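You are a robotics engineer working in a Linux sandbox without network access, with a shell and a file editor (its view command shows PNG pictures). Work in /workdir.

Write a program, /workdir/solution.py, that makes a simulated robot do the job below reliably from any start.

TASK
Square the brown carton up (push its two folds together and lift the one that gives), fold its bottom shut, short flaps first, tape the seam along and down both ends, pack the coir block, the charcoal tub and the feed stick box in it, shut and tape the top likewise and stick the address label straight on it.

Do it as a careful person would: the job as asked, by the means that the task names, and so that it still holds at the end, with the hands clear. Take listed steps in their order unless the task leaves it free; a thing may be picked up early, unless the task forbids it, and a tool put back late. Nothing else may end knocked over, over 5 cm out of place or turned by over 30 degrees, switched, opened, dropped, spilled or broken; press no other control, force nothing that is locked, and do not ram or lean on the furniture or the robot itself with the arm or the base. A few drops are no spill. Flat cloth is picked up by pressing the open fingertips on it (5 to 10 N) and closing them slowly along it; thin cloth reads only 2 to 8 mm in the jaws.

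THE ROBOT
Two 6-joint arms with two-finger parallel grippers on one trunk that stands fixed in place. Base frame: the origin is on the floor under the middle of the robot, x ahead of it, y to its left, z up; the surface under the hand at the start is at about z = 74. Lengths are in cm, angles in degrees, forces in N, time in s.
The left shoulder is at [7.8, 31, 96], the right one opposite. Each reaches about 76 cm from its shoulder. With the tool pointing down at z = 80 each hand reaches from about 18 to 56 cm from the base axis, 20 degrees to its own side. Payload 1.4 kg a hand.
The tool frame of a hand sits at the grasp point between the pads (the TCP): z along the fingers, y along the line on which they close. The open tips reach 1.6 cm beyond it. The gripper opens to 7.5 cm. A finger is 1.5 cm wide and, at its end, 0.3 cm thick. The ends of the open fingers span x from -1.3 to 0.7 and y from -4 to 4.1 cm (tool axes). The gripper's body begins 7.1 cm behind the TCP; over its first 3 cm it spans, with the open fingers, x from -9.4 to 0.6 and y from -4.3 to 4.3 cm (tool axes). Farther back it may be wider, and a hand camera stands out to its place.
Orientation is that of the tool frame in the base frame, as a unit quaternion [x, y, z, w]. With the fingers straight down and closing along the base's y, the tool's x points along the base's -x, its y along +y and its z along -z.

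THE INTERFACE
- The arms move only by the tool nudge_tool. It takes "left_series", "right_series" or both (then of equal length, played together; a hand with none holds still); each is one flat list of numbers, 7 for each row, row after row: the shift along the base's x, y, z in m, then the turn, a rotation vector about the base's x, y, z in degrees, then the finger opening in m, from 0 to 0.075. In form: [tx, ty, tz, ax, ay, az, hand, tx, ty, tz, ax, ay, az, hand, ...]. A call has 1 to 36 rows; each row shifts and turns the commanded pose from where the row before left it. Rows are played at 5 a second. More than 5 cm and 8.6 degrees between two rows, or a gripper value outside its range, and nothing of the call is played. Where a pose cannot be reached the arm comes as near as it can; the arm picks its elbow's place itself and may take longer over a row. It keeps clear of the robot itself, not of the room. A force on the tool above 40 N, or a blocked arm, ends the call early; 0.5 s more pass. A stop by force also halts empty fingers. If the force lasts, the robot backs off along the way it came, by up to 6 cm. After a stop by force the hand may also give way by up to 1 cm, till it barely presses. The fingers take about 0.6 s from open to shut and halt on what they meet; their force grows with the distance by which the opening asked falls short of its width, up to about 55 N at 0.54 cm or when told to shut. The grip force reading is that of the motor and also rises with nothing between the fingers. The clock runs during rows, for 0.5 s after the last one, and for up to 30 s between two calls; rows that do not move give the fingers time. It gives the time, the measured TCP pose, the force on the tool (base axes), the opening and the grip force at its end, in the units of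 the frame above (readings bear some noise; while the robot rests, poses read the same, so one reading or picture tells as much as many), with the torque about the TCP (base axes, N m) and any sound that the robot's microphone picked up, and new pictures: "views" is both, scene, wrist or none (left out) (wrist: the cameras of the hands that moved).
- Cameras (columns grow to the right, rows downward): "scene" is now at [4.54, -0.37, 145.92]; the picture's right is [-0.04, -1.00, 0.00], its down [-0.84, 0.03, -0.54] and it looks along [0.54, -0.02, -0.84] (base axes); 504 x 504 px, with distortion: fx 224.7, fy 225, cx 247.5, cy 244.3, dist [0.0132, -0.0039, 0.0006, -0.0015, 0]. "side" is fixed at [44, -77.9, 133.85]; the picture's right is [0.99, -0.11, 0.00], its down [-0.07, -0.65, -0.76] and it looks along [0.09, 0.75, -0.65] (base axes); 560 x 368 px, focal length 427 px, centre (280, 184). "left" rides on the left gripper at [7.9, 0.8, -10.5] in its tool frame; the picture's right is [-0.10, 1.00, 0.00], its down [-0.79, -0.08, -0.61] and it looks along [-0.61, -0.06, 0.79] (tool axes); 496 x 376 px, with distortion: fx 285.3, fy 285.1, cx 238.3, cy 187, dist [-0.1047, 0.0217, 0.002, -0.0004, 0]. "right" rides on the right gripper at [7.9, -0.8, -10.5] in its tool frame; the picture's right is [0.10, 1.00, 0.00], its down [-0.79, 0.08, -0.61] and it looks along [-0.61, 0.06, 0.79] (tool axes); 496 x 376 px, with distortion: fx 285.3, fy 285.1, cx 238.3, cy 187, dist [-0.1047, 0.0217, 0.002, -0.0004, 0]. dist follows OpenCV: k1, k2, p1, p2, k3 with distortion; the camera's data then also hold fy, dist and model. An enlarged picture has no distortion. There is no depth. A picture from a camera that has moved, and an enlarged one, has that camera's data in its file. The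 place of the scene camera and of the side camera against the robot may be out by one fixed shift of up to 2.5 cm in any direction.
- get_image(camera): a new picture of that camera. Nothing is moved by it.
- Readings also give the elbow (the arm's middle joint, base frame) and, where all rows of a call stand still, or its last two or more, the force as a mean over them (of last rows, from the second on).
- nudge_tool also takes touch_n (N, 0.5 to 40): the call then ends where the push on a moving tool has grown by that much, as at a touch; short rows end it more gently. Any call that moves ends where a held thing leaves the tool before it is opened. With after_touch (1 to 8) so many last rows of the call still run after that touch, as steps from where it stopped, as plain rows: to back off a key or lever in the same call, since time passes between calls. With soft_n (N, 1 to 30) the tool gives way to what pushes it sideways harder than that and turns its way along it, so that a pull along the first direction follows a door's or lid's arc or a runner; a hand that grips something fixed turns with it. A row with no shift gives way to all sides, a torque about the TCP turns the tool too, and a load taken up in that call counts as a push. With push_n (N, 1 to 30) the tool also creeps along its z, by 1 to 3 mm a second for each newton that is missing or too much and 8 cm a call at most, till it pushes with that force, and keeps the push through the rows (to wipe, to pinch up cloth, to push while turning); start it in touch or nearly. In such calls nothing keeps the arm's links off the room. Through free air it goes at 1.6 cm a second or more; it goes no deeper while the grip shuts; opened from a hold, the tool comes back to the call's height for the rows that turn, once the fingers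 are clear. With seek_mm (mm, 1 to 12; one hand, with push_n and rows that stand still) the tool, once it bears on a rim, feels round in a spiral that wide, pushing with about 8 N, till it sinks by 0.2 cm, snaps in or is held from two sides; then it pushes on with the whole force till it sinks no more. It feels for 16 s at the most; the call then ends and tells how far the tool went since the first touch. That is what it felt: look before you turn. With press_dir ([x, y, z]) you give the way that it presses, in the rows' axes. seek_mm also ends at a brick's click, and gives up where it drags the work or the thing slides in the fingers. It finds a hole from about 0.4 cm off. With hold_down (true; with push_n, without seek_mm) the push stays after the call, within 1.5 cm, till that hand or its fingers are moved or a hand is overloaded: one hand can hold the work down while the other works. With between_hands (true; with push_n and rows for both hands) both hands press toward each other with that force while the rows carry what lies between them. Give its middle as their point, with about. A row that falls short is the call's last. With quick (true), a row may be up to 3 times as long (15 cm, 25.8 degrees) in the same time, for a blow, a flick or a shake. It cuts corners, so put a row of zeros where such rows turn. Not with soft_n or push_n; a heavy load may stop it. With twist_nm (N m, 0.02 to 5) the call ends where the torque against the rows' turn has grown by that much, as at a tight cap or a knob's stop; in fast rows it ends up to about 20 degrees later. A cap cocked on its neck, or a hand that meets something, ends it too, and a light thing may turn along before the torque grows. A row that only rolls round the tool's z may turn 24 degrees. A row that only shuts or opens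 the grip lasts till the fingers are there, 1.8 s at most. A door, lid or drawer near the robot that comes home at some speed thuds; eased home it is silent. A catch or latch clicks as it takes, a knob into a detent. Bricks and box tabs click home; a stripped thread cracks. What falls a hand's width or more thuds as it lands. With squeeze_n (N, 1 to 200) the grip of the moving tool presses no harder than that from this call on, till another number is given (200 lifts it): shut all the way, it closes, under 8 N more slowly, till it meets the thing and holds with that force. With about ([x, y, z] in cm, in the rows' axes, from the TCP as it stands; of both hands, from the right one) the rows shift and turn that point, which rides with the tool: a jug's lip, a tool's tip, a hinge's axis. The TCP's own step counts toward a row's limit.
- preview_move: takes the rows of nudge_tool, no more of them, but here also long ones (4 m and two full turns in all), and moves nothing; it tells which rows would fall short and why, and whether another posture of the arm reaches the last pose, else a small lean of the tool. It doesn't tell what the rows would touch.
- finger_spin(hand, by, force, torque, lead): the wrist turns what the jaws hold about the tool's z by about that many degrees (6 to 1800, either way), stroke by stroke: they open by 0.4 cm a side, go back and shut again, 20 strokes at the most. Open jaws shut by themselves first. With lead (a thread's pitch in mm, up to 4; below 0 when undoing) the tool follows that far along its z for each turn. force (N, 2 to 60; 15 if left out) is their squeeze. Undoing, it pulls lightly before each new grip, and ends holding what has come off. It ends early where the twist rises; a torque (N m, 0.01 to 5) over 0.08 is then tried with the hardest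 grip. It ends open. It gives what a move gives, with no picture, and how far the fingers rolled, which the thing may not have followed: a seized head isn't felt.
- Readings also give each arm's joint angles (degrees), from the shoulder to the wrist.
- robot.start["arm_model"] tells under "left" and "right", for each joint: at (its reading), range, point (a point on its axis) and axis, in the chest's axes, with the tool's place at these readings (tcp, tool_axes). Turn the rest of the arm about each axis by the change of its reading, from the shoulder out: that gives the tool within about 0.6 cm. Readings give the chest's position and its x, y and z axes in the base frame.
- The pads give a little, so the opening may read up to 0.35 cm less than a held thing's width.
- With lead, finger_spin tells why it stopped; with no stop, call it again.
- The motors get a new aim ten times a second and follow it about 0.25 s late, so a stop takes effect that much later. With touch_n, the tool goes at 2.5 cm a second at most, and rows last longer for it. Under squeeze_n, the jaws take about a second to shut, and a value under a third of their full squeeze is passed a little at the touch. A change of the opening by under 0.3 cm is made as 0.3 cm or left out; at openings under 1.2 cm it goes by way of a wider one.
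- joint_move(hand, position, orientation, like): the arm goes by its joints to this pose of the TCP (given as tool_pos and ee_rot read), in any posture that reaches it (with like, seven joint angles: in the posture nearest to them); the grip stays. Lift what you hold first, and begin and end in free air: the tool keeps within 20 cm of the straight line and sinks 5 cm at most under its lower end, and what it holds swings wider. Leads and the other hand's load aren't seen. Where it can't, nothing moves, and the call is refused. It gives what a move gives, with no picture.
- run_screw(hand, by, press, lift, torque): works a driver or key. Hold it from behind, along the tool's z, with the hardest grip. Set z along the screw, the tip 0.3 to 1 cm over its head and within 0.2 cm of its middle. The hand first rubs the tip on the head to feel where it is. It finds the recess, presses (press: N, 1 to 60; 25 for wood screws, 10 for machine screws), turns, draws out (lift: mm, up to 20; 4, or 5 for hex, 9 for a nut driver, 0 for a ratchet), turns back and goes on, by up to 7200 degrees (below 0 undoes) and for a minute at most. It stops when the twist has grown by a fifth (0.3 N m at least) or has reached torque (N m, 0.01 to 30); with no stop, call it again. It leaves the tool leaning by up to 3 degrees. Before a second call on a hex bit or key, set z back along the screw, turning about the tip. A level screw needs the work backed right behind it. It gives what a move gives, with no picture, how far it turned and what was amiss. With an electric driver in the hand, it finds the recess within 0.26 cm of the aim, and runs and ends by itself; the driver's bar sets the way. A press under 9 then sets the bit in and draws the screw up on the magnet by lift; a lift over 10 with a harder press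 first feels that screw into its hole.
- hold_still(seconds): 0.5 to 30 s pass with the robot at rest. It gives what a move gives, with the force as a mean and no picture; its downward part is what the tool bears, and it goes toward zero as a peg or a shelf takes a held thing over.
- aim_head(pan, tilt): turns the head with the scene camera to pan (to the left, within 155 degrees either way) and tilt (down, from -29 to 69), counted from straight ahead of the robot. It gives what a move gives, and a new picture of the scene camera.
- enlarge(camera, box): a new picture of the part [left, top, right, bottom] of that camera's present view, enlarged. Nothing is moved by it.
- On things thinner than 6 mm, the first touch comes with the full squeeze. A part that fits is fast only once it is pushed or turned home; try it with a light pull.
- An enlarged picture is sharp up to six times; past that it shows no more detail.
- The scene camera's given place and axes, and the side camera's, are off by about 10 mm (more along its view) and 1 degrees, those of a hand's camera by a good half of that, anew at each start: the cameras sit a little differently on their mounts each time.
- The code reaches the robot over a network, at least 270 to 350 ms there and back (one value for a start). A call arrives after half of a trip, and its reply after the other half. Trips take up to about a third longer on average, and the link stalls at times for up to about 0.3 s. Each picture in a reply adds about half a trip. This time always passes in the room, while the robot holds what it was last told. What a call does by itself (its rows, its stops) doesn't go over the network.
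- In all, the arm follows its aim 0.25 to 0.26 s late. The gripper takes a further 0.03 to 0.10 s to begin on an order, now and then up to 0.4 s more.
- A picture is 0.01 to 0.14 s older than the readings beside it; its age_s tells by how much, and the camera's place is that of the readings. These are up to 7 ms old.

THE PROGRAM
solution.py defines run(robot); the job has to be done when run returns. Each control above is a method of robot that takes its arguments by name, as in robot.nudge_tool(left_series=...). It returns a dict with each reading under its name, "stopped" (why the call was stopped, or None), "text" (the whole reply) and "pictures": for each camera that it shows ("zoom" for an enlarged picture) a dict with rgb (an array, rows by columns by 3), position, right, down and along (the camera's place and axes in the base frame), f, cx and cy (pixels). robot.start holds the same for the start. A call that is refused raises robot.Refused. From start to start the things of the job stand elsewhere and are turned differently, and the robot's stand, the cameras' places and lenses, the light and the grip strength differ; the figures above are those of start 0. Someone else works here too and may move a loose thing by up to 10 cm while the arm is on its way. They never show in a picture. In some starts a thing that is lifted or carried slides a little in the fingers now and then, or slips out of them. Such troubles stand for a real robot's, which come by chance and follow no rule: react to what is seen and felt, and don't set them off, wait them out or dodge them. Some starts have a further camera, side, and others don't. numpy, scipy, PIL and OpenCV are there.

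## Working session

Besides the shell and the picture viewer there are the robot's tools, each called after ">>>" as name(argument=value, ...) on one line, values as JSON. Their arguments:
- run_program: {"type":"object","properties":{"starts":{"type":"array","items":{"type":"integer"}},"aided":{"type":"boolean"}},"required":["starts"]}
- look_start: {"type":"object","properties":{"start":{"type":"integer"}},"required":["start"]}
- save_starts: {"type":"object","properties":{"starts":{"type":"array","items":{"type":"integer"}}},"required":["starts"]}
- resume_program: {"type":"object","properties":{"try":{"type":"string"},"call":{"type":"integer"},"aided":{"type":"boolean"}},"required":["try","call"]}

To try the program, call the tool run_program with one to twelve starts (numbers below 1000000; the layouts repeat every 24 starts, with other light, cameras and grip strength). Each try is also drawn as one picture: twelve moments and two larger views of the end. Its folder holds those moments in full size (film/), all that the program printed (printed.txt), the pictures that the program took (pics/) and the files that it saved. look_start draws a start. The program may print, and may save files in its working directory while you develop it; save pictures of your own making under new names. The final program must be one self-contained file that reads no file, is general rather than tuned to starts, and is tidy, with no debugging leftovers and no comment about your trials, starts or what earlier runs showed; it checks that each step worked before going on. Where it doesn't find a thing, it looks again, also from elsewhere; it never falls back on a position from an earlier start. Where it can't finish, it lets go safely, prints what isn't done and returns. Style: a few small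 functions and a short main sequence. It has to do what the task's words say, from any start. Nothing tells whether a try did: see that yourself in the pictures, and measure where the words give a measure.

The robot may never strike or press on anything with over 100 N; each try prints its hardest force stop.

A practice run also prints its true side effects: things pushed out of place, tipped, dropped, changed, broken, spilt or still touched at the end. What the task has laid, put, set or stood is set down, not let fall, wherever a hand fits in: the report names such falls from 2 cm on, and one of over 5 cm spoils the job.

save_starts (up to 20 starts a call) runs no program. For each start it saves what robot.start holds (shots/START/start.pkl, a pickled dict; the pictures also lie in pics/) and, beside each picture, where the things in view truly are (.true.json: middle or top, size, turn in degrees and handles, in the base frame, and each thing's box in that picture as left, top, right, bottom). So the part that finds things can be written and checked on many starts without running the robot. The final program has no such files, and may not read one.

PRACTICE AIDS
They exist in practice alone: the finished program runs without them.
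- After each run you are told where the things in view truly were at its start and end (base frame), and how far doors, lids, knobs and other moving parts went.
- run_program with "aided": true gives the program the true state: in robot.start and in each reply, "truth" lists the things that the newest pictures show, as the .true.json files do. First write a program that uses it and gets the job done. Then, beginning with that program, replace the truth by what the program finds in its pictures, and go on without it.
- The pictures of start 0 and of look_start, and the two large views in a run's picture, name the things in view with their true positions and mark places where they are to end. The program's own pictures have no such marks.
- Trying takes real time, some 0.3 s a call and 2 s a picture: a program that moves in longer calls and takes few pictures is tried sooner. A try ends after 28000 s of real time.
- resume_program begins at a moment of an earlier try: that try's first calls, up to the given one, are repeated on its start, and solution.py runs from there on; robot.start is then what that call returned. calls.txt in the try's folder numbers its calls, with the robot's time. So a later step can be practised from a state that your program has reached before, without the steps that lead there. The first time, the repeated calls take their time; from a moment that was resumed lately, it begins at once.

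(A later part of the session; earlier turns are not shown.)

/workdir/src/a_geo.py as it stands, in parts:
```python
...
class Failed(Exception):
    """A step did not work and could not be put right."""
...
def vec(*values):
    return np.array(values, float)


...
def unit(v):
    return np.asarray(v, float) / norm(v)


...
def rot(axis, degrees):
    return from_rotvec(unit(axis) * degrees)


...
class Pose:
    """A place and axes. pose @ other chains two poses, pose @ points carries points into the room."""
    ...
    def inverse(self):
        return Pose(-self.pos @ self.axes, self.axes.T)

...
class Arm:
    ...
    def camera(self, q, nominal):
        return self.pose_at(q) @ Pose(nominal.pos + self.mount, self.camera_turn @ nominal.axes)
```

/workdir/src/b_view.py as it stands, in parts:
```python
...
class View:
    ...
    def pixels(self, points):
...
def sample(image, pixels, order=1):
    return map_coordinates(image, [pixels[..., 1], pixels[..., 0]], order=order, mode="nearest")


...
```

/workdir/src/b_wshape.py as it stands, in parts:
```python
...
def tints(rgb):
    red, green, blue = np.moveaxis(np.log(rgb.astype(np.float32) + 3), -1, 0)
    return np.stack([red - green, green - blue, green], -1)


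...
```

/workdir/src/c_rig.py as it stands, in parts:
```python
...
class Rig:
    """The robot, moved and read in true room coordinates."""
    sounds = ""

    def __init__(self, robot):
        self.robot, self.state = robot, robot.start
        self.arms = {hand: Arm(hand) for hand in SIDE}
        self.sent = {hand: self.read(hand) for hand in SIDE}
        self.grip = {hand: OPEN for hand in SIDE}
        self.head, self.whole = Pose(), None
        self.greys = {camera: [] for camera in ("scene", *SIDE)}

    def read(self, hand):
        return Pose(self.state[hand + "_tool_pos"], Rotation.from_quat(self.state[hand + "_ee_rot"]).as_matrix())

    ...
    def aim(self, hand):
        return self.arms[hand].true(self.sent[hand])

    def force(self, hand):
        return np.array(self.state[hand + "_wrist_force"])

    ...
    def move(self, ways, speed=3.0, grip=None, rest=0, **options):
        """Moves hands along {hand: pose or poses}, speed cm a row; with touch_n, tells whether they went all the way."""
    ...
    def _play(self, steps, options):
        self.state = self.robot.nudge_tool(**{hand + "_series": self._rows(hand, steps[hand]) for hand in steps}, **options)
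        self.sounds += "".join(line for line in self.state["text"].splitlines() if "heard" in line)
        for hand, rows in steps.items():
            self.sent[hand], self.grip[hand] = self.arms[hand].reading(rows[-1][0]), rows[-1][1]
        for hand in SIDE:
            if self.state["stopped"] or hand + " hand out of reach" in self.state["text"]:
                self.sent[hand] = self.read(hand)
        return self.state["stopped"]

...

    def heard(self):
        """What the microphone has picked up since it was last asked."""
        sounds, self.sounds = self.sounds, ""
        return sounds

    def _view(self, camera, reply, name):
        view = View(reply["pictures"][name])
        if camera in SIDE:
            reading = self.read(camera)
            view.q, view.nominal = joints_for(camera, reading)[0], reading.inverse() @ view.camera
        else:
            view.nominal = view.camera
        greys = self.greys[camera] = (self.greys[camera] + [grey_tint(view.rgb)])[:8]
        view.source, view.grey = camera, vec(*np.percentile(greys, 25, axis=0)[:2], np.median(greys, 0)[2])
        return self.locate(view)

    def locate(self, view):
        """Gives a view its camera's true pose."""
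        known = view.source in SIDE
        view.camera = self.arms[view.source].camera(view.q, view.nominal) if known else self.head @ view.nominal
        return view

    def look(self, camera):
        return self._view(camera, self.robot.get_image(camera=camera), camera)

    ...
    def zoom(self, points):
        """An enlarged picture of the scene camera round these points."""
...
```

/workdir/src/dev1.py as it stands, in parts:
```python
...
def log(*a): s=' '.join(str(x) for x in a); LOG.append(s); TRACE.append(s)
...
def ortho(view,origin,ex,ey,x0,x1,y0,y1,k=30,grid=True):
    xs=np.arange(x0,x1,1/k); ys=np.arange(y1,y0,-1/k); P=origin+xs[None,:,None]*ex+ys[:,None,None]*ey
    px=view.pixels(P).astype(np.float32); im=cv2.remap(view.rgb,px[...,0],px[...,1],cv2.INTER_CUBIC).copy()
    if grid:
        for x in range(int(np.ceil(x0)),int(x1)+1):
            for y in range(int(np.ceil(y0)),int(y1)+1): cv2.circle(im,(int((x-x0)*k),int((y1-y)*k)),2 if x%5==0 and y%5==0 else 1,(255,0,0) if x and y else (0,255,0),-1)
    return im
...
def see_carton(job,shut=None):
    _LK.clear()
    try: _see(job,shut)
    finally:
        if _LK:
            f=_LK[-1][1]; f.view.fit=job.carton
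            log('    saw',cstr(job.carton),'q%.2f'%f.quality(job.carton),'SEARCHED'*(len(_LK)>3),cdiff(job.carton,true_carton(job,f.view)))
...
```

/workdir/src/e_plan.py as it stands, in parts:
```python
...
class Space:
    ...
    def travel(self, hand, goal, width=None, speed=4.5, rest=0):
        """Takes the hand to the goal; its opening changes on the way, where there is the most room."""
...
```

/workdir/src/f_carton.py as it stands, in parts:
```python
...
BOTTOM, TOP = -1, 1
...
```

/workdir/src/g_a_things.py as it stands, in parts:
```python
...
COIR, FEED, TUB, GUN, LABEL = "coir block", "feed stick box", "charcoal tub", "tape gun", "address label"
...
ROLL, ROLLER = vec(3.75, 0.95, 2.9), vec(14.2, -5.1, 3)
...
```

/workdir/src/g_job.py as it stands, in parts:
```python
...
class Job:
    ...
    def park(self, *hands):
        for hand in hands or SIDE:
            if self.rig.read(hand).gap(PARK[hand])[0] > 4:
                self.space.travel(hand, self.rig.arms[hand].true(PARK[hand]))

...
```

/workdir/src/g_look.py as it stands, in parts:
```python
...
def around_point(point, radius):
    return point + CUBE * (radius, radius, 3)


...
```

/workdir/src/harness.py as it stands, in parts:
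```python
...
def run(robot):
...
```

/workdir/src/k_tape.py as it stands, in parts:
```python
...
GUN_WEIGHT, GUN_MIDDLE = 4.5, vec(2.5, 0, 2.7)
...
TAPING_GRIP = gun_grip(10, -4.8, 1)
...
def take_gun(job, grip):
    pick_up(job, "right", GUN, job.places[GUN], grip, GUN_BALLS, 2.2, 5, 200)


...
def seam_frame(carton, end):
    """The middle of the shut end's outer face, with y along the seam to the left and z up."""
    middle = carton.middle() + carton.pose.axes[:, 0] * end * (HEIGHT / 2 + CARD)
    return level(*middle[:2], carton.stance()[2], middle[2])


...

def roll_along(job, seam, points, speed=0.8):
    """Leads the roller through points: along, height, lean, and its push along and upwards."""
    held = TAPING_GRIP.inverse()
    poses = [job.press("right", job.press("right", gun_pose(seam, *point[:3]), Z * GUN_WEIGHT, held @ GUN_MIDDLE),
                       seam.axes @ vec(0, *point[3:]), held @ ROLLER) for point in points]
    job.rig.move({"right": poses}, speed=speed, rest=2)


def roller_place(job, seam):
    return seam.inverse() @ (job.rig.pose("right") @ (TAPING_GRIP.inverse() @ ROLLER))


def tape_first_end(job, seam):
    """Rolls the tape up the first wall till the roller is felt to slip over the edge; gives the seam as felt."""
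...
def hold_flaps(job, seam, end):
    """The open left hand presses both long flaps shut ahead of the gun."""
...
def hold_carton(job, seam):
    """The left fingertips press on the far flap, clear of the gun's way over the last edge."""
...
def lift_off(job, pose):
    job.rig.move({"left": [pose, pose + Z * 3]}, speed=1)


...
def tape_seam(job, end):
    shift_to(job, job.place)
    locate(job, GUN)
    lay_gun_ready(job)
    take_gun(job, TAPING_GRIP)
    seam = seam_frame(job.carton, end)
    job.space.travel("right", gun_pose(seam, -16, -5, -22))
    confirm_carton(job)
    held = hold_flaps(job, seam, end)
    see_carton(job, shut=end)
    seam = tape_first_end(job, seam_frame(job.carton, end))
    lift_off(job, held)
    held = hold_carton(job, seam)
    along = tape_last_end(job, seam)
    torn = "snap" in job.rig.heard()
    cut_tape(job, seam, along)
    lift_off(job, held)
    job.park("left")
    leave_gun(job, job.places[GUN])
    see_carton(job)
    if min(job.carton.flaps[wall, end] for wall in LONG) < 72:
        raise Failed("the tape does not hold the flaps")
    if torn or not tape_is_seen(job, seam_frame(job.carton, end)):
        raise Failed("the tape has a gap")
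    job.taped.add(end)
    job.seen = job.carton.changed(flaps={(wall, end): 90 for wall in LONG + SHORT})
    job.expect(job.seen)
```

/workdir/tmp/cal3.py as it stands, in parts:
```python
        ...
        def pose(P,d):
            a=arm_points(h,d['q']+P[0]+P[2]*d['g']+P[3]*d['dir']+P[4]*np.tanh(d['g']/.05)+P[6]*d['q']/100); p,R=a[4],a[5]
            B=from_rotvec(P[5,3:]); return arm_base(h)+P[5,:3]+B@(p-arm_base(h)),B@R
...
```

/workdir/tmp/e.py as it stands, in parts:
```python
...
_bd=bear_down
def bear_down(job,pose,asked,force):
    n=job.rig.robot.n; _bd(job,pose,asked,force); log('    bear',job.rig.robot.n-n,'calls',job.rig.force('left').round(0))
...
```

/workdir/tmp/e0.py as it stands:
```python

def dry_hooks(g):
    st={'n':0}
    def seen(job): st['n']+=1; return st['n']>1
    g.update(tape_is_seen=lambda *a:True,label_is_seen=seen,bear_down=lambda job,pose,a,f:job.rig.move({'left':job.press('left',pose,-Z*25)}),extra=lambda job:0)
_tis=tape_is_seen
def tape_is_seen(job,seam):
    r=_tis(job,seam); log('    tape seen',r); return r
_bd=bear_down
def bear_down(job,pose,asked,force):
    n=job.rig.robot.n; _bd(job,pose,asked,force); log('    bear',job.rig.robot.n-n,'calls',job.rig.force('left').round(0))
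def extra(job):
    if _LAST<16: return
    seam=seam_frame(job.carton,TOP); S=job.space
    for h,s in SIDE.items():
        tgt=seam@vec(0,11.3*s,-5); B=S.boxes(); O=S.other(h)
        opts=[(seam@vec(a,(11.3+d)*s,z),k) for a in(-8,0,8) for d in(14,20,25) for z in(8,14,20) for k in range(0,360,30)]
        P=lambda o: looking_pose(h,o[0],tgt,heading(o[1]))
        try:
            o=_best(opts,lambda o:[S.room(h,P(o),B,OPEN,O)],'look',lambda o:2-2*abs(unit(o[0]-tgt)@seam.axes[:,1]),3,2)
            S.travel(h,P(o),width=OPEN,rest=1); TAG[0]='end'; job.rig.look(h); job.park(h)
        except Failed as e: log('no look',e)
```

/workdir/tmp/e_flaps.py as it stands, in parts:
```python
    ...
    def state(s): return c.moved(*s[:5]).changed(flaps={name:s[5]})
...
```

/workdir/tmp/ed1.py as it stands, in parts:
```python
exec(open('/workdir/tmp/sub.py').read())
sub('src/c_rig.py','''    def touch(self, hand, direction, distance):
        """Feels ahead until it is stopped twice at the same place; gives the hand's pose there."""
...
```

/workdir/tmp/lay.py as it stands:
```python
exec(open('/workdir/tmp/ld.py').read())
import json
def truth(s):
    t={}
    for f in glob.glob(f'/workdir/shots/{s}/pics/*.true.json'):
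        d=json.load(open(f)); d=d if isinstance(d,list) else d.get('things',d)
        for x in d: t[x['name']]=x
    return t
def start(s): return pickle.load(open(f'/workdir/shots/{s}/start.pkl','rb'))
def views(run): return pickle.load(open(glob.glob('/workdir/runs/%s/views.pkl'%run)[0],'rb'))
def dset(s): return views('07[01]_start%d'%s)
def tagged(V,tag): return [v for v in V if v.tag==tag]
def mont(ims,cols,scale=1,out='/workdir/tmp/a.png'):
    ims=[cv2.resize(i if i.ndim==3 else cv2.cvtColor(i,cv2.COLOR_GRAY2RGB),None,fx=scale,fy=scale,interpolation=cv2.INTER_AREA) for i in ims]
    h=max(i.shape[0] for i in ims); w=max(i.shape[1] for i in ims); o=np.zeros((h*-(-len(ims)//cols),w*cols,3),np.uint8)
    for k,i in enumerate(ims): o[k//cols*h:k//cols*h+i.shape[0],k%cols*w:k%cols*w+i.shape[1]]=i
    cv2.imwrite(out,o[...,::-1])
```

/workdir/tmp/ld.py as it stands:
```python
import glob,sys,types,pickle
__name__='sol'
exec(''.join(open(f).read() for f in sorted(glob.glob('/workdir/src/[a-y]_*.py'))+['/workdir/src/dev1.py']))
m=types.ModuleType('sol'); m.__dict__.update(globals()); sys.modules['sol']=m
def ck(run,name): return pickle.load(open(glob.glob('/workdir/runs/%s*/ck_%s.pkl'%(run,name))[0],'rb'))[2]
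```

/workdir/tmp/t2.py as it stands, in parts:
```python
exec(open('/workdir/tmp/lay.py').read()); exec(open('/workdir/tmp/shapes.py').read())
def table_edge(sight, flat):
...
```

View /workdir/tmp/a.png

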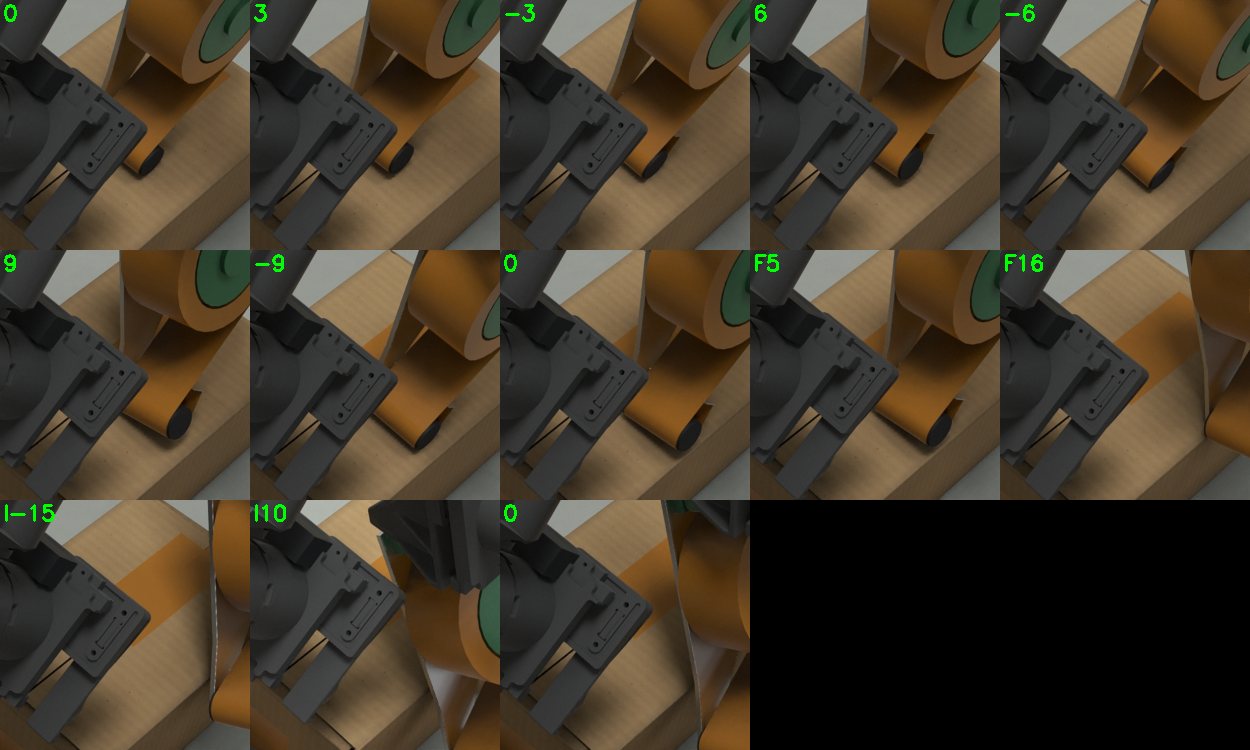

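```bash
cd /workdir && cp tmp/e0.py tmp/e.py && cat >> tmp/e.py <<'E'
_gp=gun_pose; TILT=[0,0]
def gun_pose(seam,along,height,lean):
    p=_gp(seam,along,height,lean); c=seam@vec(0,along,height); R=rot(seam.axes[:,1],TILT[0])
    return Pose(c+R@(p.pos-c)+seam.axes[:,0]*TILT[1],R@p.axes)
def tape_seam(job,end):
    locate(job, GUN); take_gun(job, TAPING_GRIP)
    seam = seam_frame(job.carton, end)
    job.space.travel("right", gun_pose(seam, -16, -5, -22)); job.rig.look('right')
    held = hold_flaps(job, seam, end); see_carton(job, shut=end); seam=seam_frame(job.carton,end)
    def go(pts,speed=.8):
        roll_along(job,seam,pts,speed); return job.rig.heard().replace('heard:','').replace('rip','r').replace('snap','S').replace(' ','').replace(',','') or '.'
    go([(-16,5,-10,0,0),(-9,4,0,0,0)],2); seam+=Z*.35
    T=[(0,0,7),(-2,0,7),(2,0,7),(0,-.7,7),(0,.7,7),(0,-1.5,7),(0,1.5,7),(0,-3.5,7),(0,3.5,7),(0,0,2),(0,0,4),(-4,0,7),(4,0,7),(-4,3.5,7),(4,3.5,7),(-2,3.5,7),(2,3.5,7),(-7,3.5,7),(7,3.5,7),(0,0,7)]
    for k,(tilt,x,F) in enumerate(T):
        TILT[:]=tilt,x; a=(-9,0)[k%2]
        s=go([(a,3,0,0,0)],2)+' '+go([(a,1.2,0,0,-F)])+' '+go([(a+1,1.2,0,0,-F)])
        A=(job.rig.pose('right')@TAPING_GRIP.inverse()).axes[:,2]@seam.axes
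        r=roller_place(job,seam).round(1); f=(job.rig.force('right')@seam.axes).round(0); G=job.rig.pose('right')@TAPING_GRIP.inverse()
        t=job.rig.zoom(around_point(seam@vec(0,-3,5),12)).truth.get('green tape gun')
        if k==0: log(t)
        s+=' | '+go([(a+1,12,0,0,0)],3)
        log('tilt',tilt,'x',x,'F',F,s,r,'read tilt %.1f'%np.degrees(np.arcsin(A[2])),f,(G.inverse()@t['centre']).round(1) if t else '')
    job.rig.look('right')
    raise KeyError
E
./m 13-13 078_start10 +once
```

```text
resume 078_start10 call 443
```

>>> resume_program(try="078_start10", call=443, aided=true)

```text
start 10: the program ran to its end; ended at 1704 s after 116 calls; force stops 0; side effects: swap carton back top is still touched; swap carton front top is still touched; swap gun is still touched; picture: runs/081_start10/film.png
truly, at the start (base frame, cm): brown carton middle [38.1, -12.9, 74.2], turned -97.0 degrees; coir block middle [34.0, 3.0, 75.8], turned -2.0 degrees; brown carton inside top [33.7, -12.4, 81.8], turned -97.0 degrees; charcoal tub middle [32.6, 13.4, 76.8], turned -83.0 degrees; feed stick box middle [46.1, 5.8, 75.5], turned -90.0 degrees; address label middle [55.9, 6.2, 81.5], turned -116.0 degrees; brown carton left bottom flap middle [30.1, -8.4, 74.8], turned to 0.0 degrees (shut 90.0, open 0.0); brown carton front bottom flap middle [29.3, -11.8, 74.2], turned to 0.0 degrees (shut 90.0, open 0.0); brown carton left wall middle [38.5, -9.5, 74.8], turned to 2.0 degrees (shut 90.0, open 0.0); brown carton back bottom flap middle [27.4, -26.7, 75.1], turned to 0.0 degrees (shut 90.0, open 0.0); brown carton back wall middle [36.2, -27.8, 75.1], turned to 178.0 degrees (shut 90.0, open 0.0); brown carton left top flap middle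 [46.9, -10.5, 74.8], turned to 0.0 degrees (shut 90.0, open 0.0); brown carton front top flap middle [46.9, -14.1, 74.2], turned to 0.0 degrees (shut 90.0, open 0.0); brown carton back top flap middle [45.0, -28.9, 75.1], turned to 0.0 degrees (shut 90.0, open 0.0); label feeder middle [58.2, 5.0, 77.7], turned -116.0 degrees; green tape gun middle [45.7, -46.8, 76.9], turned 6.0 degrees
truly, at the end (base frame, cm): brown carton middle [49.0, -21.6, 79.2], turned -62.0 degrees; coir block middle [46.7, -24.1, 76.5], turned -66.0 degrees; brown carton inside top [42.2, -25.2, 74.8], turned -62.0 degrees; charcoal tub middle [41.3, -24.8, 77.1], turned 42.0 degrees; feed stick box middle [39.3, 2.8, 75.5], turned -93.0 degrees; address label middle [55.9, 6.2, 81.5], turned -116.0 degrees; brown carton left top flap middle [38.8, -18.7, 83.9], turned to 90.6 degrees (shut 90.0, open 0.0); brown carton left wall middle [37.0, -15.3, 79.2], turned to 89.9 degrees (shut 90.0, open 0.0); green tape gun middle [44.7, -28.6, 112.6], turned -73.0 degrees; brown carton back top flap middle [38.8, -27.0, 84.3], turned to 90.3 degrees (shut 90.0, open 0.0); brown carton front top flap middle [45.7, -23.4, 84.3], turned to 90.4 degrees (shut 90.0, open 0.0); brown carton left bottom flap middle [38.8, -18.7, 74.5], turned to 89.7 degrees (shut 90.0, open 0.0); brown carton back wall middle [35.4, -28.8, 79.2], turned to 90.1 degrees (shut 90.0, open 0.0); brown carton back bottom flap middle [38.8, -27.0, 74.2], turned to 90.0 degrees (shut 90.0, open 0.0); brown carton front bottom flap middle [45.7, -23.4, 74.2], turned to 90.0 degrees (shut 90.0, open 0.0); brown carton right top flap middle [45.7, -31.7, 83.9], turned to 90.5 degrees (shut 90.0, open 0.0)
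truly, parts that move: brown carton left bottom flap turns from 90 (shut) to 0 (open) degrees: 0 at the start, 0 to 165 on the way, 89.7 at the end; brown carton front bottom flap turns from 90 (shut) to 0 (open) degrees: 0 at the start, -3.6 to 90.4 on the way, 90 at the end; brown carton left wall turns from 90 (shut) to 0 (open) degrees: 2 at the start, 2 to 135 on the way, 89.9 at the end; brown carton back bottom flap turns from 90 (shut) to 0 (open) degrees: 0 at the start, -16.6 to 90.3 on the way, 90 at the end; brown carton back wall turns from 90 (shut) to 0 (open) degrees: 178 at the start, 45 to 178 on the way, 90.1 at the end; brown carton left top flap turns from 90 (shut) to 0 (open) degrees: 0 at the start, 0 to 147.6 on the way, 90.6 at the end; brown carton front top flap turns from 90 (shut) to 0 (open) degrees: 0 at the start, -0.7 to 90.4 on the way, 90.4 at the end; brown carton back top flap turns from 90 (shut) to 0 (open) degrees: 0 at the start, -2.1 to 90.3 on the way, 90.3 at the end
step 13 FAILED KeyError() troubles 0 real 640
```

```bash
cd /workdir; ls runs | tail -1; grep "tilt\|name" runs/081_start10/log.txt | cut -c1-330
```

```text
081_start10
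{'name': 'green tape gun', 'centre': [48.3, -36.4, 99.8], 'size': [30.7, 12.5, 5.8], 'yaw': -154.0, 'tilt': 88, 'foot_top_z': [84.4, 115.3], 'handles': [[47.9, -34.7, 109.2]]}
tilt 0 x 0 F 7 . . . | . [-1.4 -7.7  1. ] read tilt 4.1 [ 1. -3. -2.] [0.4 0.2 2.4]
tilt -2 x 0 F 7 . . . | . [-1.8  1.1  0.8] read tilt 2.9 [ 1. -2. -1.] [0.2 0.2 2.4]
tilt 2 x 0 F 7 . r . | S [-1.4 -7.8  1.1] read tilt 6.0 [ 1. -2. -1.] [0.3 0.2 2.4]
tilt 0 x -0.7 F 7 . . . | . [-2.5  1.1  0.9] read tilt 5.0 [ 1. -2. -1.] [0.2 0.2 2.5]
tilt 0 x 0.7 F 7 . r . | S [-0.8 -7.8  1. ] read tilt 4.0 [ 1. -2. -1.] [0.4 0.2 2.4]
tilt 0 x -1.5 F 7 . . . | . [-3.2  1.2  0.9] read tilt 4.8 [ 0. -2. -1.] [0.2 0.2 2.4]
tilt 0 x 1.5 F 7 . . . | . [ 0.1 -7.9  1. ] read tilt 3.8 [ 1. -2.  0.] [0.3 0.1 2.4]
tilt 0 x -3.5 F 7 . . . | . [-5.2  1.1  0.9] read tilt 4.6 [ 2. -2. -2.] [0.2 0.2 2.4]
tilt 0 x 3.5 F 7 . . . | . [ 1.8 -7.9  1.1] read tilt 4.3 [ 2. -2. -1.] [0.3 0.2 2.5]
tilt 0 x 0 F 2 . . . | . [-0.9  0.5  2. ] read tilt 2.8 [ 1. -1. -3.] [0.3 0.2 2.4]
tilt 0 x 0 F 4 . . . | . [-1.3 -8.   1.5] read tilt 3.8 [-0. -3. -4.] [0.4 0.1 2.4]
tilt -4 x 0 F 7 . r . | S [-1.6  1.1  0.8] read tilt 0.6 [ 1. -2.  0.] [0.2 0.1 2.4]
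tilt 4 x 0 F 7 . r . | S [-1.6 -8.   1.2] read tilt 8.0 [ 0. -2. -1.] [0.4 0.2 2.5]
tilt -4 x 3.5 F 7 . . . | . [1.8 1.  0.8] read tilt 0.5 [ 1. -2. -1.] [0.2 0.2 2.5]
tilt 4 x 3.5 F 7 . . . | . [ 1.9 -8.1  1.2] read tilt 8.1 [ 1. -2. -0.] [0.4 0.3 2.4]
tilt -2 x 3.5 F 7 . . . | . [1.6 0.8 0.9] read tilt 2.9 [ 2. -2. -1.] [0.3 0.2 2.4]
tilt 2 x 3.5 F 7 . . . | . [ 1.8 -7.9  1.1] read tilt 6.2 [-2.  2. -4.] [0.4 0.2 2.4]
tilt -7 x 3.5 F 7 . . . | . [1.8 1.  0.8] read tilt -2.4 [ 1. -1.  1.] [0.2 0.1 2.4]
tilt 7 x 3.5 F 7 . . . | . [ 1.9 -8.2  1.3] read tilt 11.1 [ 1. -3.  0.] [0.4 0.2 2.5]
tilt 0 x 0 F 7 . r . | S [-1.9  0.9  0.9] read tilt 4.8 [ 0. -2.  0.] [0.3 0.2 2.4]
    if _ONCE: globals()[step.__name__](job,*args)
```

```bash
cd /workdir && python - <<'E'
exec(open('tmp/lay.py').read())
V=views('081_start10'); W=[v for v in V if 'tape_seam' in v.tag and v.source=='scene']
ims=[]
for k in (0,2,4,6,7,11,12,19):
    v=W[k]; s=seam_frame(v.prior,TOP)
    im=ortho(v,s.pos,-s.axes[:,1],s.axes[:,0],-4,13,-8,8,k=18,grid=False); 
    cv2.line(im,(0,144),(20,144),(0,255,0),1); cv2.putText(im,str(k+1),(3,20),0,.7,(0,255,0),2); ims.append(im)
mont(ims,4)
E
```

```text
(no output)
```

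View /workdir/tmp/a.png

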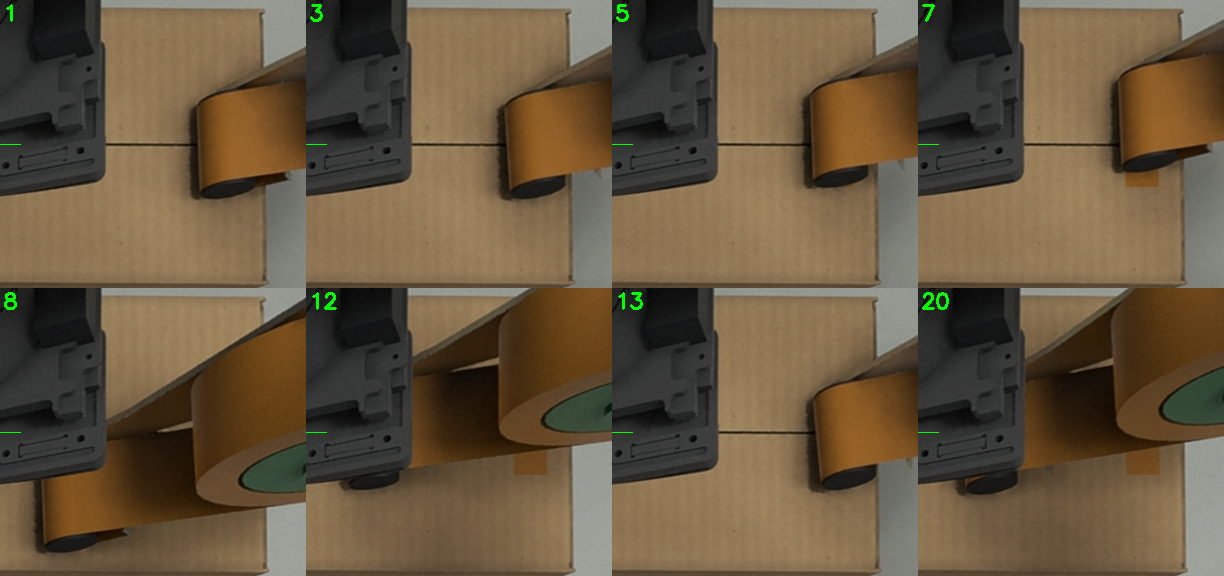

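```bash
cd /workdir && cp tmp/e0.py tmp/e.py
grep -n "ROLLER *=\|ROLL, \|ROLL *=" src/*.py | head -3; cat src/b_wshape.py | sed -n 1,75p; sed -n '/^def sample/,/^$/p;/^def tints/,/^$/p;/^def around_point/,/^$/p' src/*.py
```

```text
src/g_a_things.py:7:ROLL, ROLLER = vec(3.75, 0.95, 2.9), vec(14.2, -5.1, 3)
src/g_a_things.py:33:              [(Pose(ROLL, rot(Z, angle)), vec(5, 2.1, 2.9)) for angle in (0, 45, 90, 135)]
src/k_tape.py:58:    roll, things = job.homes[GUN] @ ROLL, job.space.boxes([GUN, "table"])


# ---------------------------------------------------------------- finding things by colour and shape

# Red over green, green over blue and brightness, as logarithms, against the table's grey.
COLOURS = {"plain": [(0, 0, 0), (0, 0, -0.25)], "card": [(0.2, 0.28, -0.1), (0.22, 0.31, -0.7)],
           "rust": [(0.44, 0.44, -0.75), (0.39, 0.72, -0.3)], "yellow": [(0.15, 0.9, 0.05)],
           "green": [(-0.42, 0.26, -0.6)], "dark": [(-0.02, -0.05, -0.8)]}


def tints(rgb):
    red, green, blue = np.moveaxis(np.log(rgb.astype(np.float32) + 3), -1, 0)
    return np.stack([red - green, green - blue, green], -1)


def grey_tint(rgb):
    """The tint of the picture's bright, colourless parts."""
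    pixels = rgb[::4, ::4].reshape(-1, 3)
    pixels = pixels[(pixels.max(1) < 250) & (pixels.max(1) > 0.6 * np.percentile(pixels.max(1), 90))]
    tint = tints(pixels if len(pixels) else rgb[0])
    strength = abs(tint[:, :2]).sum(1)
    return np.median(tint[strength <= np.percentile(strength, 40)], 0)


def box_points(low, high):
    return np.array(list(product(*zip(low, high))), float)


def drum_points(x, y, radius, low, high):
    return np.array([vec(x, y, z) + radius * heading(a) for a in range(0, 360, 20) for z in (low, high)])


def outline(view, points):
    return cv2.convexHull(np.round(view.pixels(points)).astype(np.int32))


def covered(view, balls=(), boxes=()):
    """Marks the pixels that these balls and boxes take up."""
    mask = np.zeros(view.rgb.shape[:2], np.uint8)
    for ball in balls:
        depth = (view.camera.inverse() @ ball[:3])[2]
        if depth > ball[3] + 1.5:
            middle = tuple(int(value) for value in view.pixels(ball[:3]))
            cv2.circle(mask, middle, int(view.focal[0] * (1.15 * ball[3] + 0.4) / depth), 1, -1)
    for pose, half in boxes:
        cv2.fillConvexPoly(mask, outline(view, pose @ box_points(-half - 0.3, half + 0.3)), 1)
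    return mask > 0


class Sight:
    """For each colour, how much each pixel of a picture speaks for it (1) or against it (-1)."""

    def __init__(self, view, hidden):
        self.view, self.seen = view, ~hidden
        tint = tints(cv2.GaussianBlur(view.rgb, (0, 0), 0.8)) - view.grey
        tint[..., 2] = tint[..., 2].clip(-0.85, 0.1)
        apart = {name: np.min([np.linalg.norm((tint - shade) * (1, 0.7, 0.3), axis=2) for shade in shades], 0)
                 for name, shades in COLOURS.items()}
        self.evidence = {name: (np.min([apart[o] for o in apart if o != name], 0) - own).clip(-0.08, 0.08) / 0.08 * self.seen
                         for name, own in apart.items()}

    def paint(self, shape, pose):
        """The part of the picture that the shape takes up, and which of its parts lies at each pixel."""
        hulls = [outline(self.view, pose @ points) for points, _ in shape]
        corners = np.vstack(hulls)[:, 0]
        size = self.view.size.astype(int)
        low = np.clip(corners.min(0) - np.ptp(corners, axis=0) // 8, 0, size - 1)
        high = np.clip(corners.max(0) + np.ptp(corners, axis=0) // 8 + 1, low + 1, size)
        parts = np.zeros((high - low)[::-1], np.uint8)
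        for number in np.argsort([-norm(pose @ points.mean(0) - self.view.camera.pos) for points, _ in shape]):
            cv2.fillConvexPoly(parts, hulls[number] - low.astype(np.int32), int(number) + 1)
        return np.s_[low[1]:high[1], low[0]:high[0]], parts

    def score(self, shape, pose):
        window, parts = self.paint(shape, pose)
def sample(image, pixels, order=1):
    return map_coordinates(image, [pixels[..., 1], pixels[..., 0]], order=order, mode="nearest")

def tints(rgb):
    red, green, blue = np.moveaxis(np.log(rgb.astype(np.float32) + 3), -1, 0)
    return np.stack([red - green, green - blue, green], -1)

def around_point(point, radius):
    return point + CUBE * (radius, radius, 3)
```

```bash
cd /workdir && cat > tmp/t3.py <<'E'
exec(open('/workdir/tmp/lay.py').read())
def roller_seen(view, seam, roller):
    """How far to the far side of the seam the roller is, by the edge between its tape and its black end."""
    towards = unit((seam.inverse() @ view.camera.pos - roller) * (0, 1, 1))
    shifts = np.arange(-6, 1.01, 0.05)
    lines = [roller * (0, 1, 1) + 1.2 * rot(X, turn) @ towards for turn in (-30, -15, 0, 15, 30)]
    tint = tints(cv2.GaussianBlur(view.rgb, (0, 0), 1))
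    pix = view.pixels(seam @ (np.array(lines)[:, None] + shifts[:, None] * X))
    red, bright = (sample(tint[..., k], pix).mean(0) for k in (0, 2))
    return shifts, red, bright
ims=[]
for run,ks in(('081_start10',(0,4,6,8,12,18,1,7)),('079_start10',(0,1,2,3))):
    W=[v for v in views(run) if 'tape_seam' in v.tag and v.source=='scene']
    for k in ks:
        v=W[k]; s=seam_frame(v.prior,TOP); r=s.inverse()@(v.hands['right']@(TAPING_GRIP.inverse()@ROLLER)); r[2]=1.2
        x,red,b=roller_seen(v,s,r)
        im=np.full((200,300,3),255,np.uint8)
        for y,c in((red*150+20,(255,0,0)),((b-2)*50,(0,0,255))):
            cv2.polylines(im,[np.c_[(x+6)*42,200-y].astype(np.int32)],False,c,1)
        for t in range(-6,2): cv2.line(im,((t+6)*42,195),((t+6)*42,200),(0,0,0),1)
        cv2.putText(im,'%s %d %s'%(run[:3],k+1,r.round(1)),(3,12),0,.4,(0,0,0),1); ims.append(im)
mont(ims,4)
E
python tmp/t3.py
```

```text
(no output)
```

View /workdir/tmp/a.png

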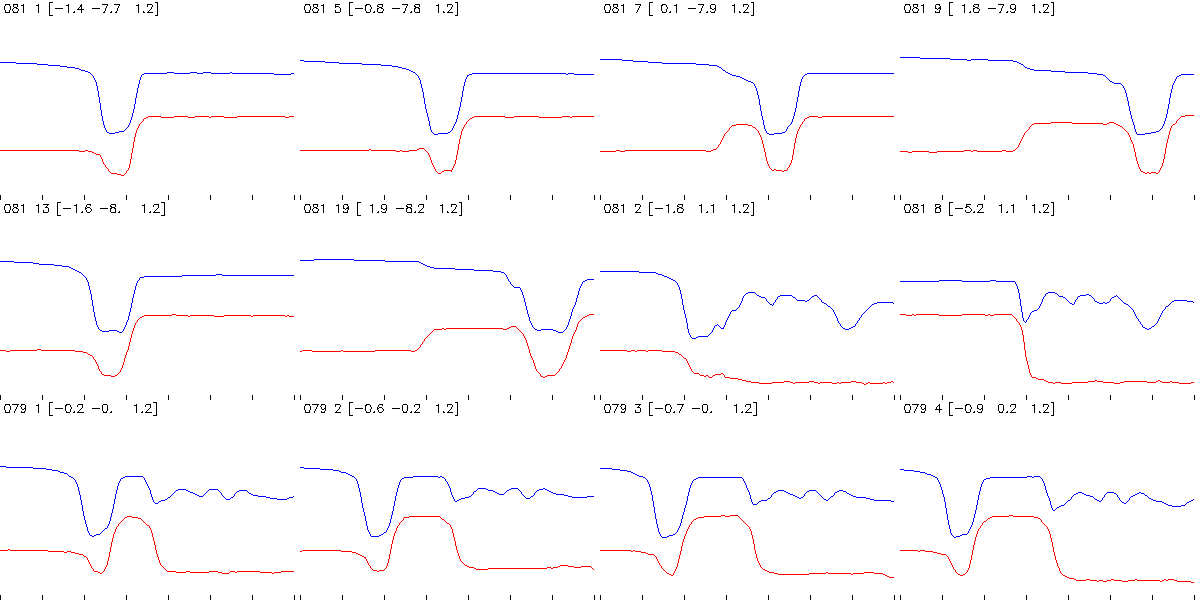

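```bash
cd /workdir && python - <<'E'
s=open('src/k_tape.py').read()
a=s.index('def roll_along'); b=s.index('def bear_down')
new='''class Strip:
    """A strip of tape being laid; `aim` is the seam as the hand has to follow it to keep the roller on it."""

    def __init__(self, job, seam):
        self.job, self.rig, self.seam, self.aim = job, job.rig, seam, seam

    def roll(self, *points, speed=0.8):
        """Leads the roller through points (along, height, lean, push along, push up); gives what was heard."""
        held, press = TAPING_GRIP.inverse(), self.job.press
        poses = [press("right", press("right", gun_pose(self.aim, *point[:3]), Z * GUN_WEIGHT, held @ GUN_MIDDLE),
                       self.aim.axes @ vec(0, *point[3:]), held @ ROLLER) for point in points]
        self.rig.move({"right": poses}, speed=speed, rest=2)
        return self.rig.state["text"]

    def roller(self):
        return self.aim.inverse() @ (self.rig.pose("right") @ (TAPING_GRIP.inverse() @ ROLLER))

    def centre(self):
        """Steers to the seam by the edge between the roller's black end and its tape, if the head can see that."""
        middle = vec(0, self.roller()[1], max(self.roller()[2], 1.2))
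        view = self.rig.zoom(around_point(self.seam @ middle, 7))
        facing = unit((self.seam.inverse() @ view.camera.pos - middle) * (0, 1, 1))
        across = np.arange(-7, 1.5, 0.05)
        lines = np.array([middle + 1.2 * rot(X, turn) @ facing + across[:, None] * X for turn in range(-30, 31, 15)])
        tint = tints(cv2.GaussianBlur(view.rgb, (0, 0), 1))
        red, bright = (sample(tint[..., k], view.pixels(self.seam @ lines)).mean(0) for k in (0, 2))
        edge = max(range(36, len(across) - 8), key=lambda k: (red + bright)[k + 4] - (red + bright)[k - 4])
        if red[edge + 7] - red[edge - 7] > 0.2 and min(bright[edge - 34], bright[edge + 7]) - bright[edge - 7] > 0.4:
            self.aim -= self.seam.axes[:, 0] * np.clip(across[edge] + 2.6, -2, 2)

    def up_first_wall(self):
        """Rolls up the first wall till the roller is felt to slip over the edge."""
        self.roll((-15, 2.5, -25, 0, 0), speed=2)
        self.centre()
        self.roll((-15, -4.8, -25, 0, 0), speed=2)
        self.roll((-14, -4.8, -25, 0, 0), (-12.5, -4.8, -25, 5, 0), speed=0.5)
        self.roll((self.roller()[1], -3.2, -25, 4.2, 0))
        wall, sounds = self.roller()[1], ""
        for height in np.arange(-2.5, 4, 0.7):
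            sounds += self.roll((wall, height, -25, 4.2, 0))
            if self.roller()[1] > wall + 1:
                self.aim += self.seam.axes @ vec(0.5, 0, height - 0.5)
                return sounds + self.roll((wall + 1, 1.2, -25, 1, -7))
        raise Failed("the tape gun did not get over the first edge")

    def along_top(self, *points):
        sounds = ""
        for along, lean, push in points:
            self.centre()
            sounds += self.roll((along, 1.2, lean, 1, -push))
        return sounds

    def down_last_wall(self):
        """Rolls on till the roller is felt to drop off the edge, then down the last wall."""
        top, sounds = self.roller()[2], ""
        for along in np.arange(9.2, 16, 0.7):
            sounds += self.roll((along, 1.2, 45, 1, -6))
            if self.roller()[2] < top - 0.8:
                self.wall = along + 0.8
                sounds += self.roll((self.wall, -1, 45, -1, 0), (self.wall, -1.3, 45, -4.5, 0))
                return sounds + self.roll((self.wall, -3.3, 45, -4.5, 0))
        raise Failed("the tape gun did not get over the last edge")

    def cut(self):
        """Ends the strip half way down the wall, tilts the gun till its blade meets the wall, and takes it away."""
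        self.roll((self.wall, -4.8, 45, -4.5, 0))
        for lean in (35, 25, 15):
            if "snap" in self.roll((self.wall, -4.8, lean, -4.5, 0)):
                break
        self.roll((self.wall + 3, -4.8, lean, 0, 0), (self.wall + 4, 3, lean, 0, 0), speed=1.5)


'''
s=s[:a]+new+s[b:]
a=s.index('    seam = tape_first_end('); b=s.index('    lift_off(job, held)\n    job.park("left")')
s=s[:a]+'''    strip = Strip(job, seam_frame(job.carton, end))
    sounds = strip.up_first_wall() + strip.along_top((-8, -12, 10), (-4, 0, 10), (0, 0, 10))
    lift_off(job, held)
    held = hold_carton(job, strip.seam)
    sounds += strip.along_top((4, 20, 10), (8.5, 45, 6)) + strip.down_last_wall()
    strip.cut()
'''+s[b:]
s=s.replace('if torn or not','if "snap" in sounds or not')
open('src/k_tape.py','w').write(s)
s=open('src/c_rig.py').read()
s=s.replace('''    sounds = ""\n''','').replace('''        self.sounds += "".join(line for line in self.state["text"].splitlines() if "heard" in line)\n''','')
a=s.index('    def heard'); b=s.index('    def _view'); s=s[:a]+s[b:]
open('src/c_rig.py','w').write(s)
E
grep -n "heard()\|\.sounds" src/*.py tmp/dry.py tmp/e.py; grep -n "__add__\|__sub__\|__iadd" src/a_geo.py; grep -n "roll_along\|roller_place\|tape_first\|tape_last\|cut_tape\|rip\|snap" tmp/dry.py src/dev1.py | cut -c1-220; grep -h "tape_first_end" runs/074_start9/trace.txt | head -2; tail -3 runs/074_start9/calls.txt | cut -c1-200
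```

```text
89:    def __add__(self, shift):
92:    def __sub__(self, shift):
tmp/dry.py:13:g['roller_place']=_rp
tmp/dry.py:28:_sg=Rig.set_grip
tmp/dry.py:29:def set_grip(rig,hand,w,**k):
tmp/dry.py:31:    if w==0 and f.f_code.co_name=='pick_up': r=rig.robot.fix[hand]=rig.state[hand+'_gripper_width']=f.f_locals['thickness']
tmp/dry.py:35:Rig.touch=touch; Rig.set_grip=set_grip
tmp/dry.py:59:                    if m<-2.5 and not text: text='!'; log('   DRY: limit',caller(('move','_play','feel','_dbg','call','travel','nudge_tool','clamp','roll_along')),h,q.round(0),round(m))
tmp/dry.py:60:                s.st[h+'_gripper_width']=R[-1,6]*100 or s.fix[h]; s.st['t']+=len(R)*.2/(1+('left_series' in k and 'right_series' in k))
src/dev1.py:20:def caller(skip=('move','feel','pinch','let_go','set_grip','touch','travel','park','_dbg','<lambda>','clamp','roll_along','_v2','zoom','look','_view')):
  #240 t816 tape_first_end:1882 roll. R tip[ 54.2 -39.4 105. ] lag[ 1.2 -2.1 -0.6] F[ 3. -3. -5.] w2.19 [heard: rip]
  #241 t818 tape_first_end:1885 roll. R tip[ 54.2 -39.4 105.8] lag[ 1.  -1.7 -0.5] F[ 3. -4. -5.] w2.19
542 1831.1 s nudge_tool
543 1837.6 s nudge_tool
544 1842.9 s nudge_tool
```

```bash
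cd /workdir && cat tmp/dry.py | cut -c1-240; cat tmp/all.sh tmp/lg.sh
```

```text
"""dry.py START [+v]: dry run of solution.py on a kinematic mock (no contacts; perception = expectation)"""
import sys,os,pickle,copy,glob,json,numpy as np
S=int(sys.argv[1]); os.makedirs('/tmp/dry/%d'%S,exist_ok=True); os.chdir('/tmp/dry/%d'%S)
g={'__name__':'sol'}; exec(compile(open('/workdir/solution.py').read(),'solution.py','exec'),g); globals().update({k:v for k,v in g.items() if k[0]!='_'})
g['DRY']=True; g['_ONCE']=True
for x in sys.argv[2:]:
    if x[0]!='+':
        a,b=map(int,x.split('-')); g['_FIRST'],g['_LAST']=a,b
        if a: g['_RESUME']='ck_%d.pkl'%(a-1)
def _rp(job,seam):
    L=sys._getframe(1).f_locals
    return vec(0,3*(L.get('height',-9)>0),-3*(L.get('along',0)>11.5))
g['roller_place']=_rp
LAY=pickle.load(open('/workdir/tmp/layouts.pkl','rb'))[S]
def get_to_know(job):
    job.rig.move(PARK,speed=4); job.edge=LAY['edge']; job.expect(Carton(level(*LAY['flat'])))
    job.space.things['poster']=[(level(*LAY['poster'])@Pose(axes=rot(Y,15))@Pose((10,0,12)),vec(10,30,18))]
    for n in KINDS: job.put(n,level(*LAY[n],KINDS[n].z))
    if '+cal' in sys.argv:
      for h in SIDE:
        P=looking_poses(job.space,h,job.carton.pose@FLAT_MIDDLE,7); log('poses',len(P))
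        for p in P: job.space.travel(h,p)
        job.park(h)
    job.homes=dict(job.places)
def see_carton(job,shut=None):
    if shut is None: job.park()
def touch(rig,hand,d,dist): rig.move({hand:rig.aim(hand)+d*(dist-1.5)}); return rig.pose(hand)
_sg=Rig.set_grip
def set_grip(rig,hand,w,**k):
    f=sys._getframe(1); r=_sg(rig,hand,w,**k)
    if w==0 and f.f_code.co_name=='pick_up': r=rig.robot.fix[hand]=rig.state[hand+'_gripper_width']=f.f_locals['thickness']
    elif w==0 and f.f_code.co_name=='pinch': r=.26
    elif w>0: rig.robot.fix[hand]=0
    return r
Rig.touch=touch; Rig.set_grip=set_grip
g.update(get_to_know=get_to_know,see_carton=see_carton,confirm_carton=lambda job:0,see_flat=lambda job:0,confirm_flat=lambda job:0,
  locate=lambda *a,**k:0,confirm=lambda *a:Pose())
if 'dry_hooks' in g: g['dry_hooks'](g)
class Refused(Exception): pass
class Mock:
    Refused=Refused
    def __init__(s):
        g['_reg']()
        if g['_RESUME']: n,s.s0,job=pickle.load(open(g['_RESUME'],'rb')); st=job.rig.state
        else: st=s.s0=pickle.load(open('/workdir/shots/%s/start.pkl'%S,'rb'))
        st=dict(st,truth=[]); s.start=dict(st); s.st=dict(st); s.fix={h:0 for h in SIDE}
        s.p={h:(job.rig.sent[h] if g['_RESUME'] else Pose(st[h+'_tool_pos'],Rotation.from_quat(st[h+'_ee_rot']).as_matrix())) for h in SIDE}
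    def out(s,**k):
        for h,p in s.p.items(): s.st[h+'_tool_pos']=list(p.pos); s.st[h+'_ee_rot']=list(Rotation.from_matrix(p.axes).as_quat())
        s.st.update(stopped=None,text=''); return dict(s.st,**k)
    def nudge_tool(s,**k):
        text=''
        for h in SIDE:
            if h+'_series' in k:
                R=np.reshape(k[h+'_series'],(-1,7)); assert 1<=len(R)<=36
                for r in R:
                    assert norm(r[:3])<=.05 and norm(r[3:6])<=8.6,('row too long',r)
                    s.p[h]=Pose(s.p[h].pos+r[:3]*100,from_rotvec(r[3:6])@s.p[h].axes); q,m=joints_for(h,s.p[h])
                    if m<-2.5 and not text: text='!'; log('   DRY: limit',caller(('move','_play','feel','_dbg','call','travel','nudge_tool','clamp','roll_along')),h,q.round(0),round(m))
                s.st[h+'_gripper_width']=R[-1,6]*100 or s.fix[h]; s.st['t']+=len(R)*.2/(1+('left_series' in k and 'right_series' in k))
        return s.out()
    def __getattr__(s,n): return lambda **k: s.out()
mock=Mock(); g['_Count'].fix=mock.fix
print('%2d'%S,end=' '); g['run'](mock)
print('\n'.join(l for l in LOG if '+v' in sys.argv or 'DRY' in l or l.startswith(('   no','Trace'))))
#!/bin/bash
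# dry run on all layouts
cd /workdir; seq 0 23 | xargs -P2 -I{} sh -c "OMP_NUM_THREADS=1 OPENBLAS_NUM_THREADS=1 python tmp/dry.py {} $* > /tmp/dry/o_{}.txt 2>&1"
for s in $(seq 0 23); do grep -v '^$' /tmp/dry/o_$s.txt | grep -v 'no take the \(coir\|feed\|char\)' | grep -v '^ *\(File\|\^\|~\|Trace\)' | cut -c1-200 | head -${N:-5}; done
#!/bin/bash
# lg.sh RUN_startN [fromstep] : concise log
f=/workdir/runs/$1/log.txt; a=${2:-0}
if [ $a -gt 0 ]; then sed -n "/^-- $((a-1)) /,\$p" $f | grep . > /tmp/lg.txt || cp $f /tmp/lg.txt; else cp $f /tmp/lg.txt; fi
grep -v '^   > \|look_round\|^  File\|^ *[~^]\+$\|Traceback' /tmp/lg.txt | sed 's/roll -\?0 z -\?0.0 //; s/the force on the tool changed by as much.*/touch/' | cut -c1-${W:-175}
```

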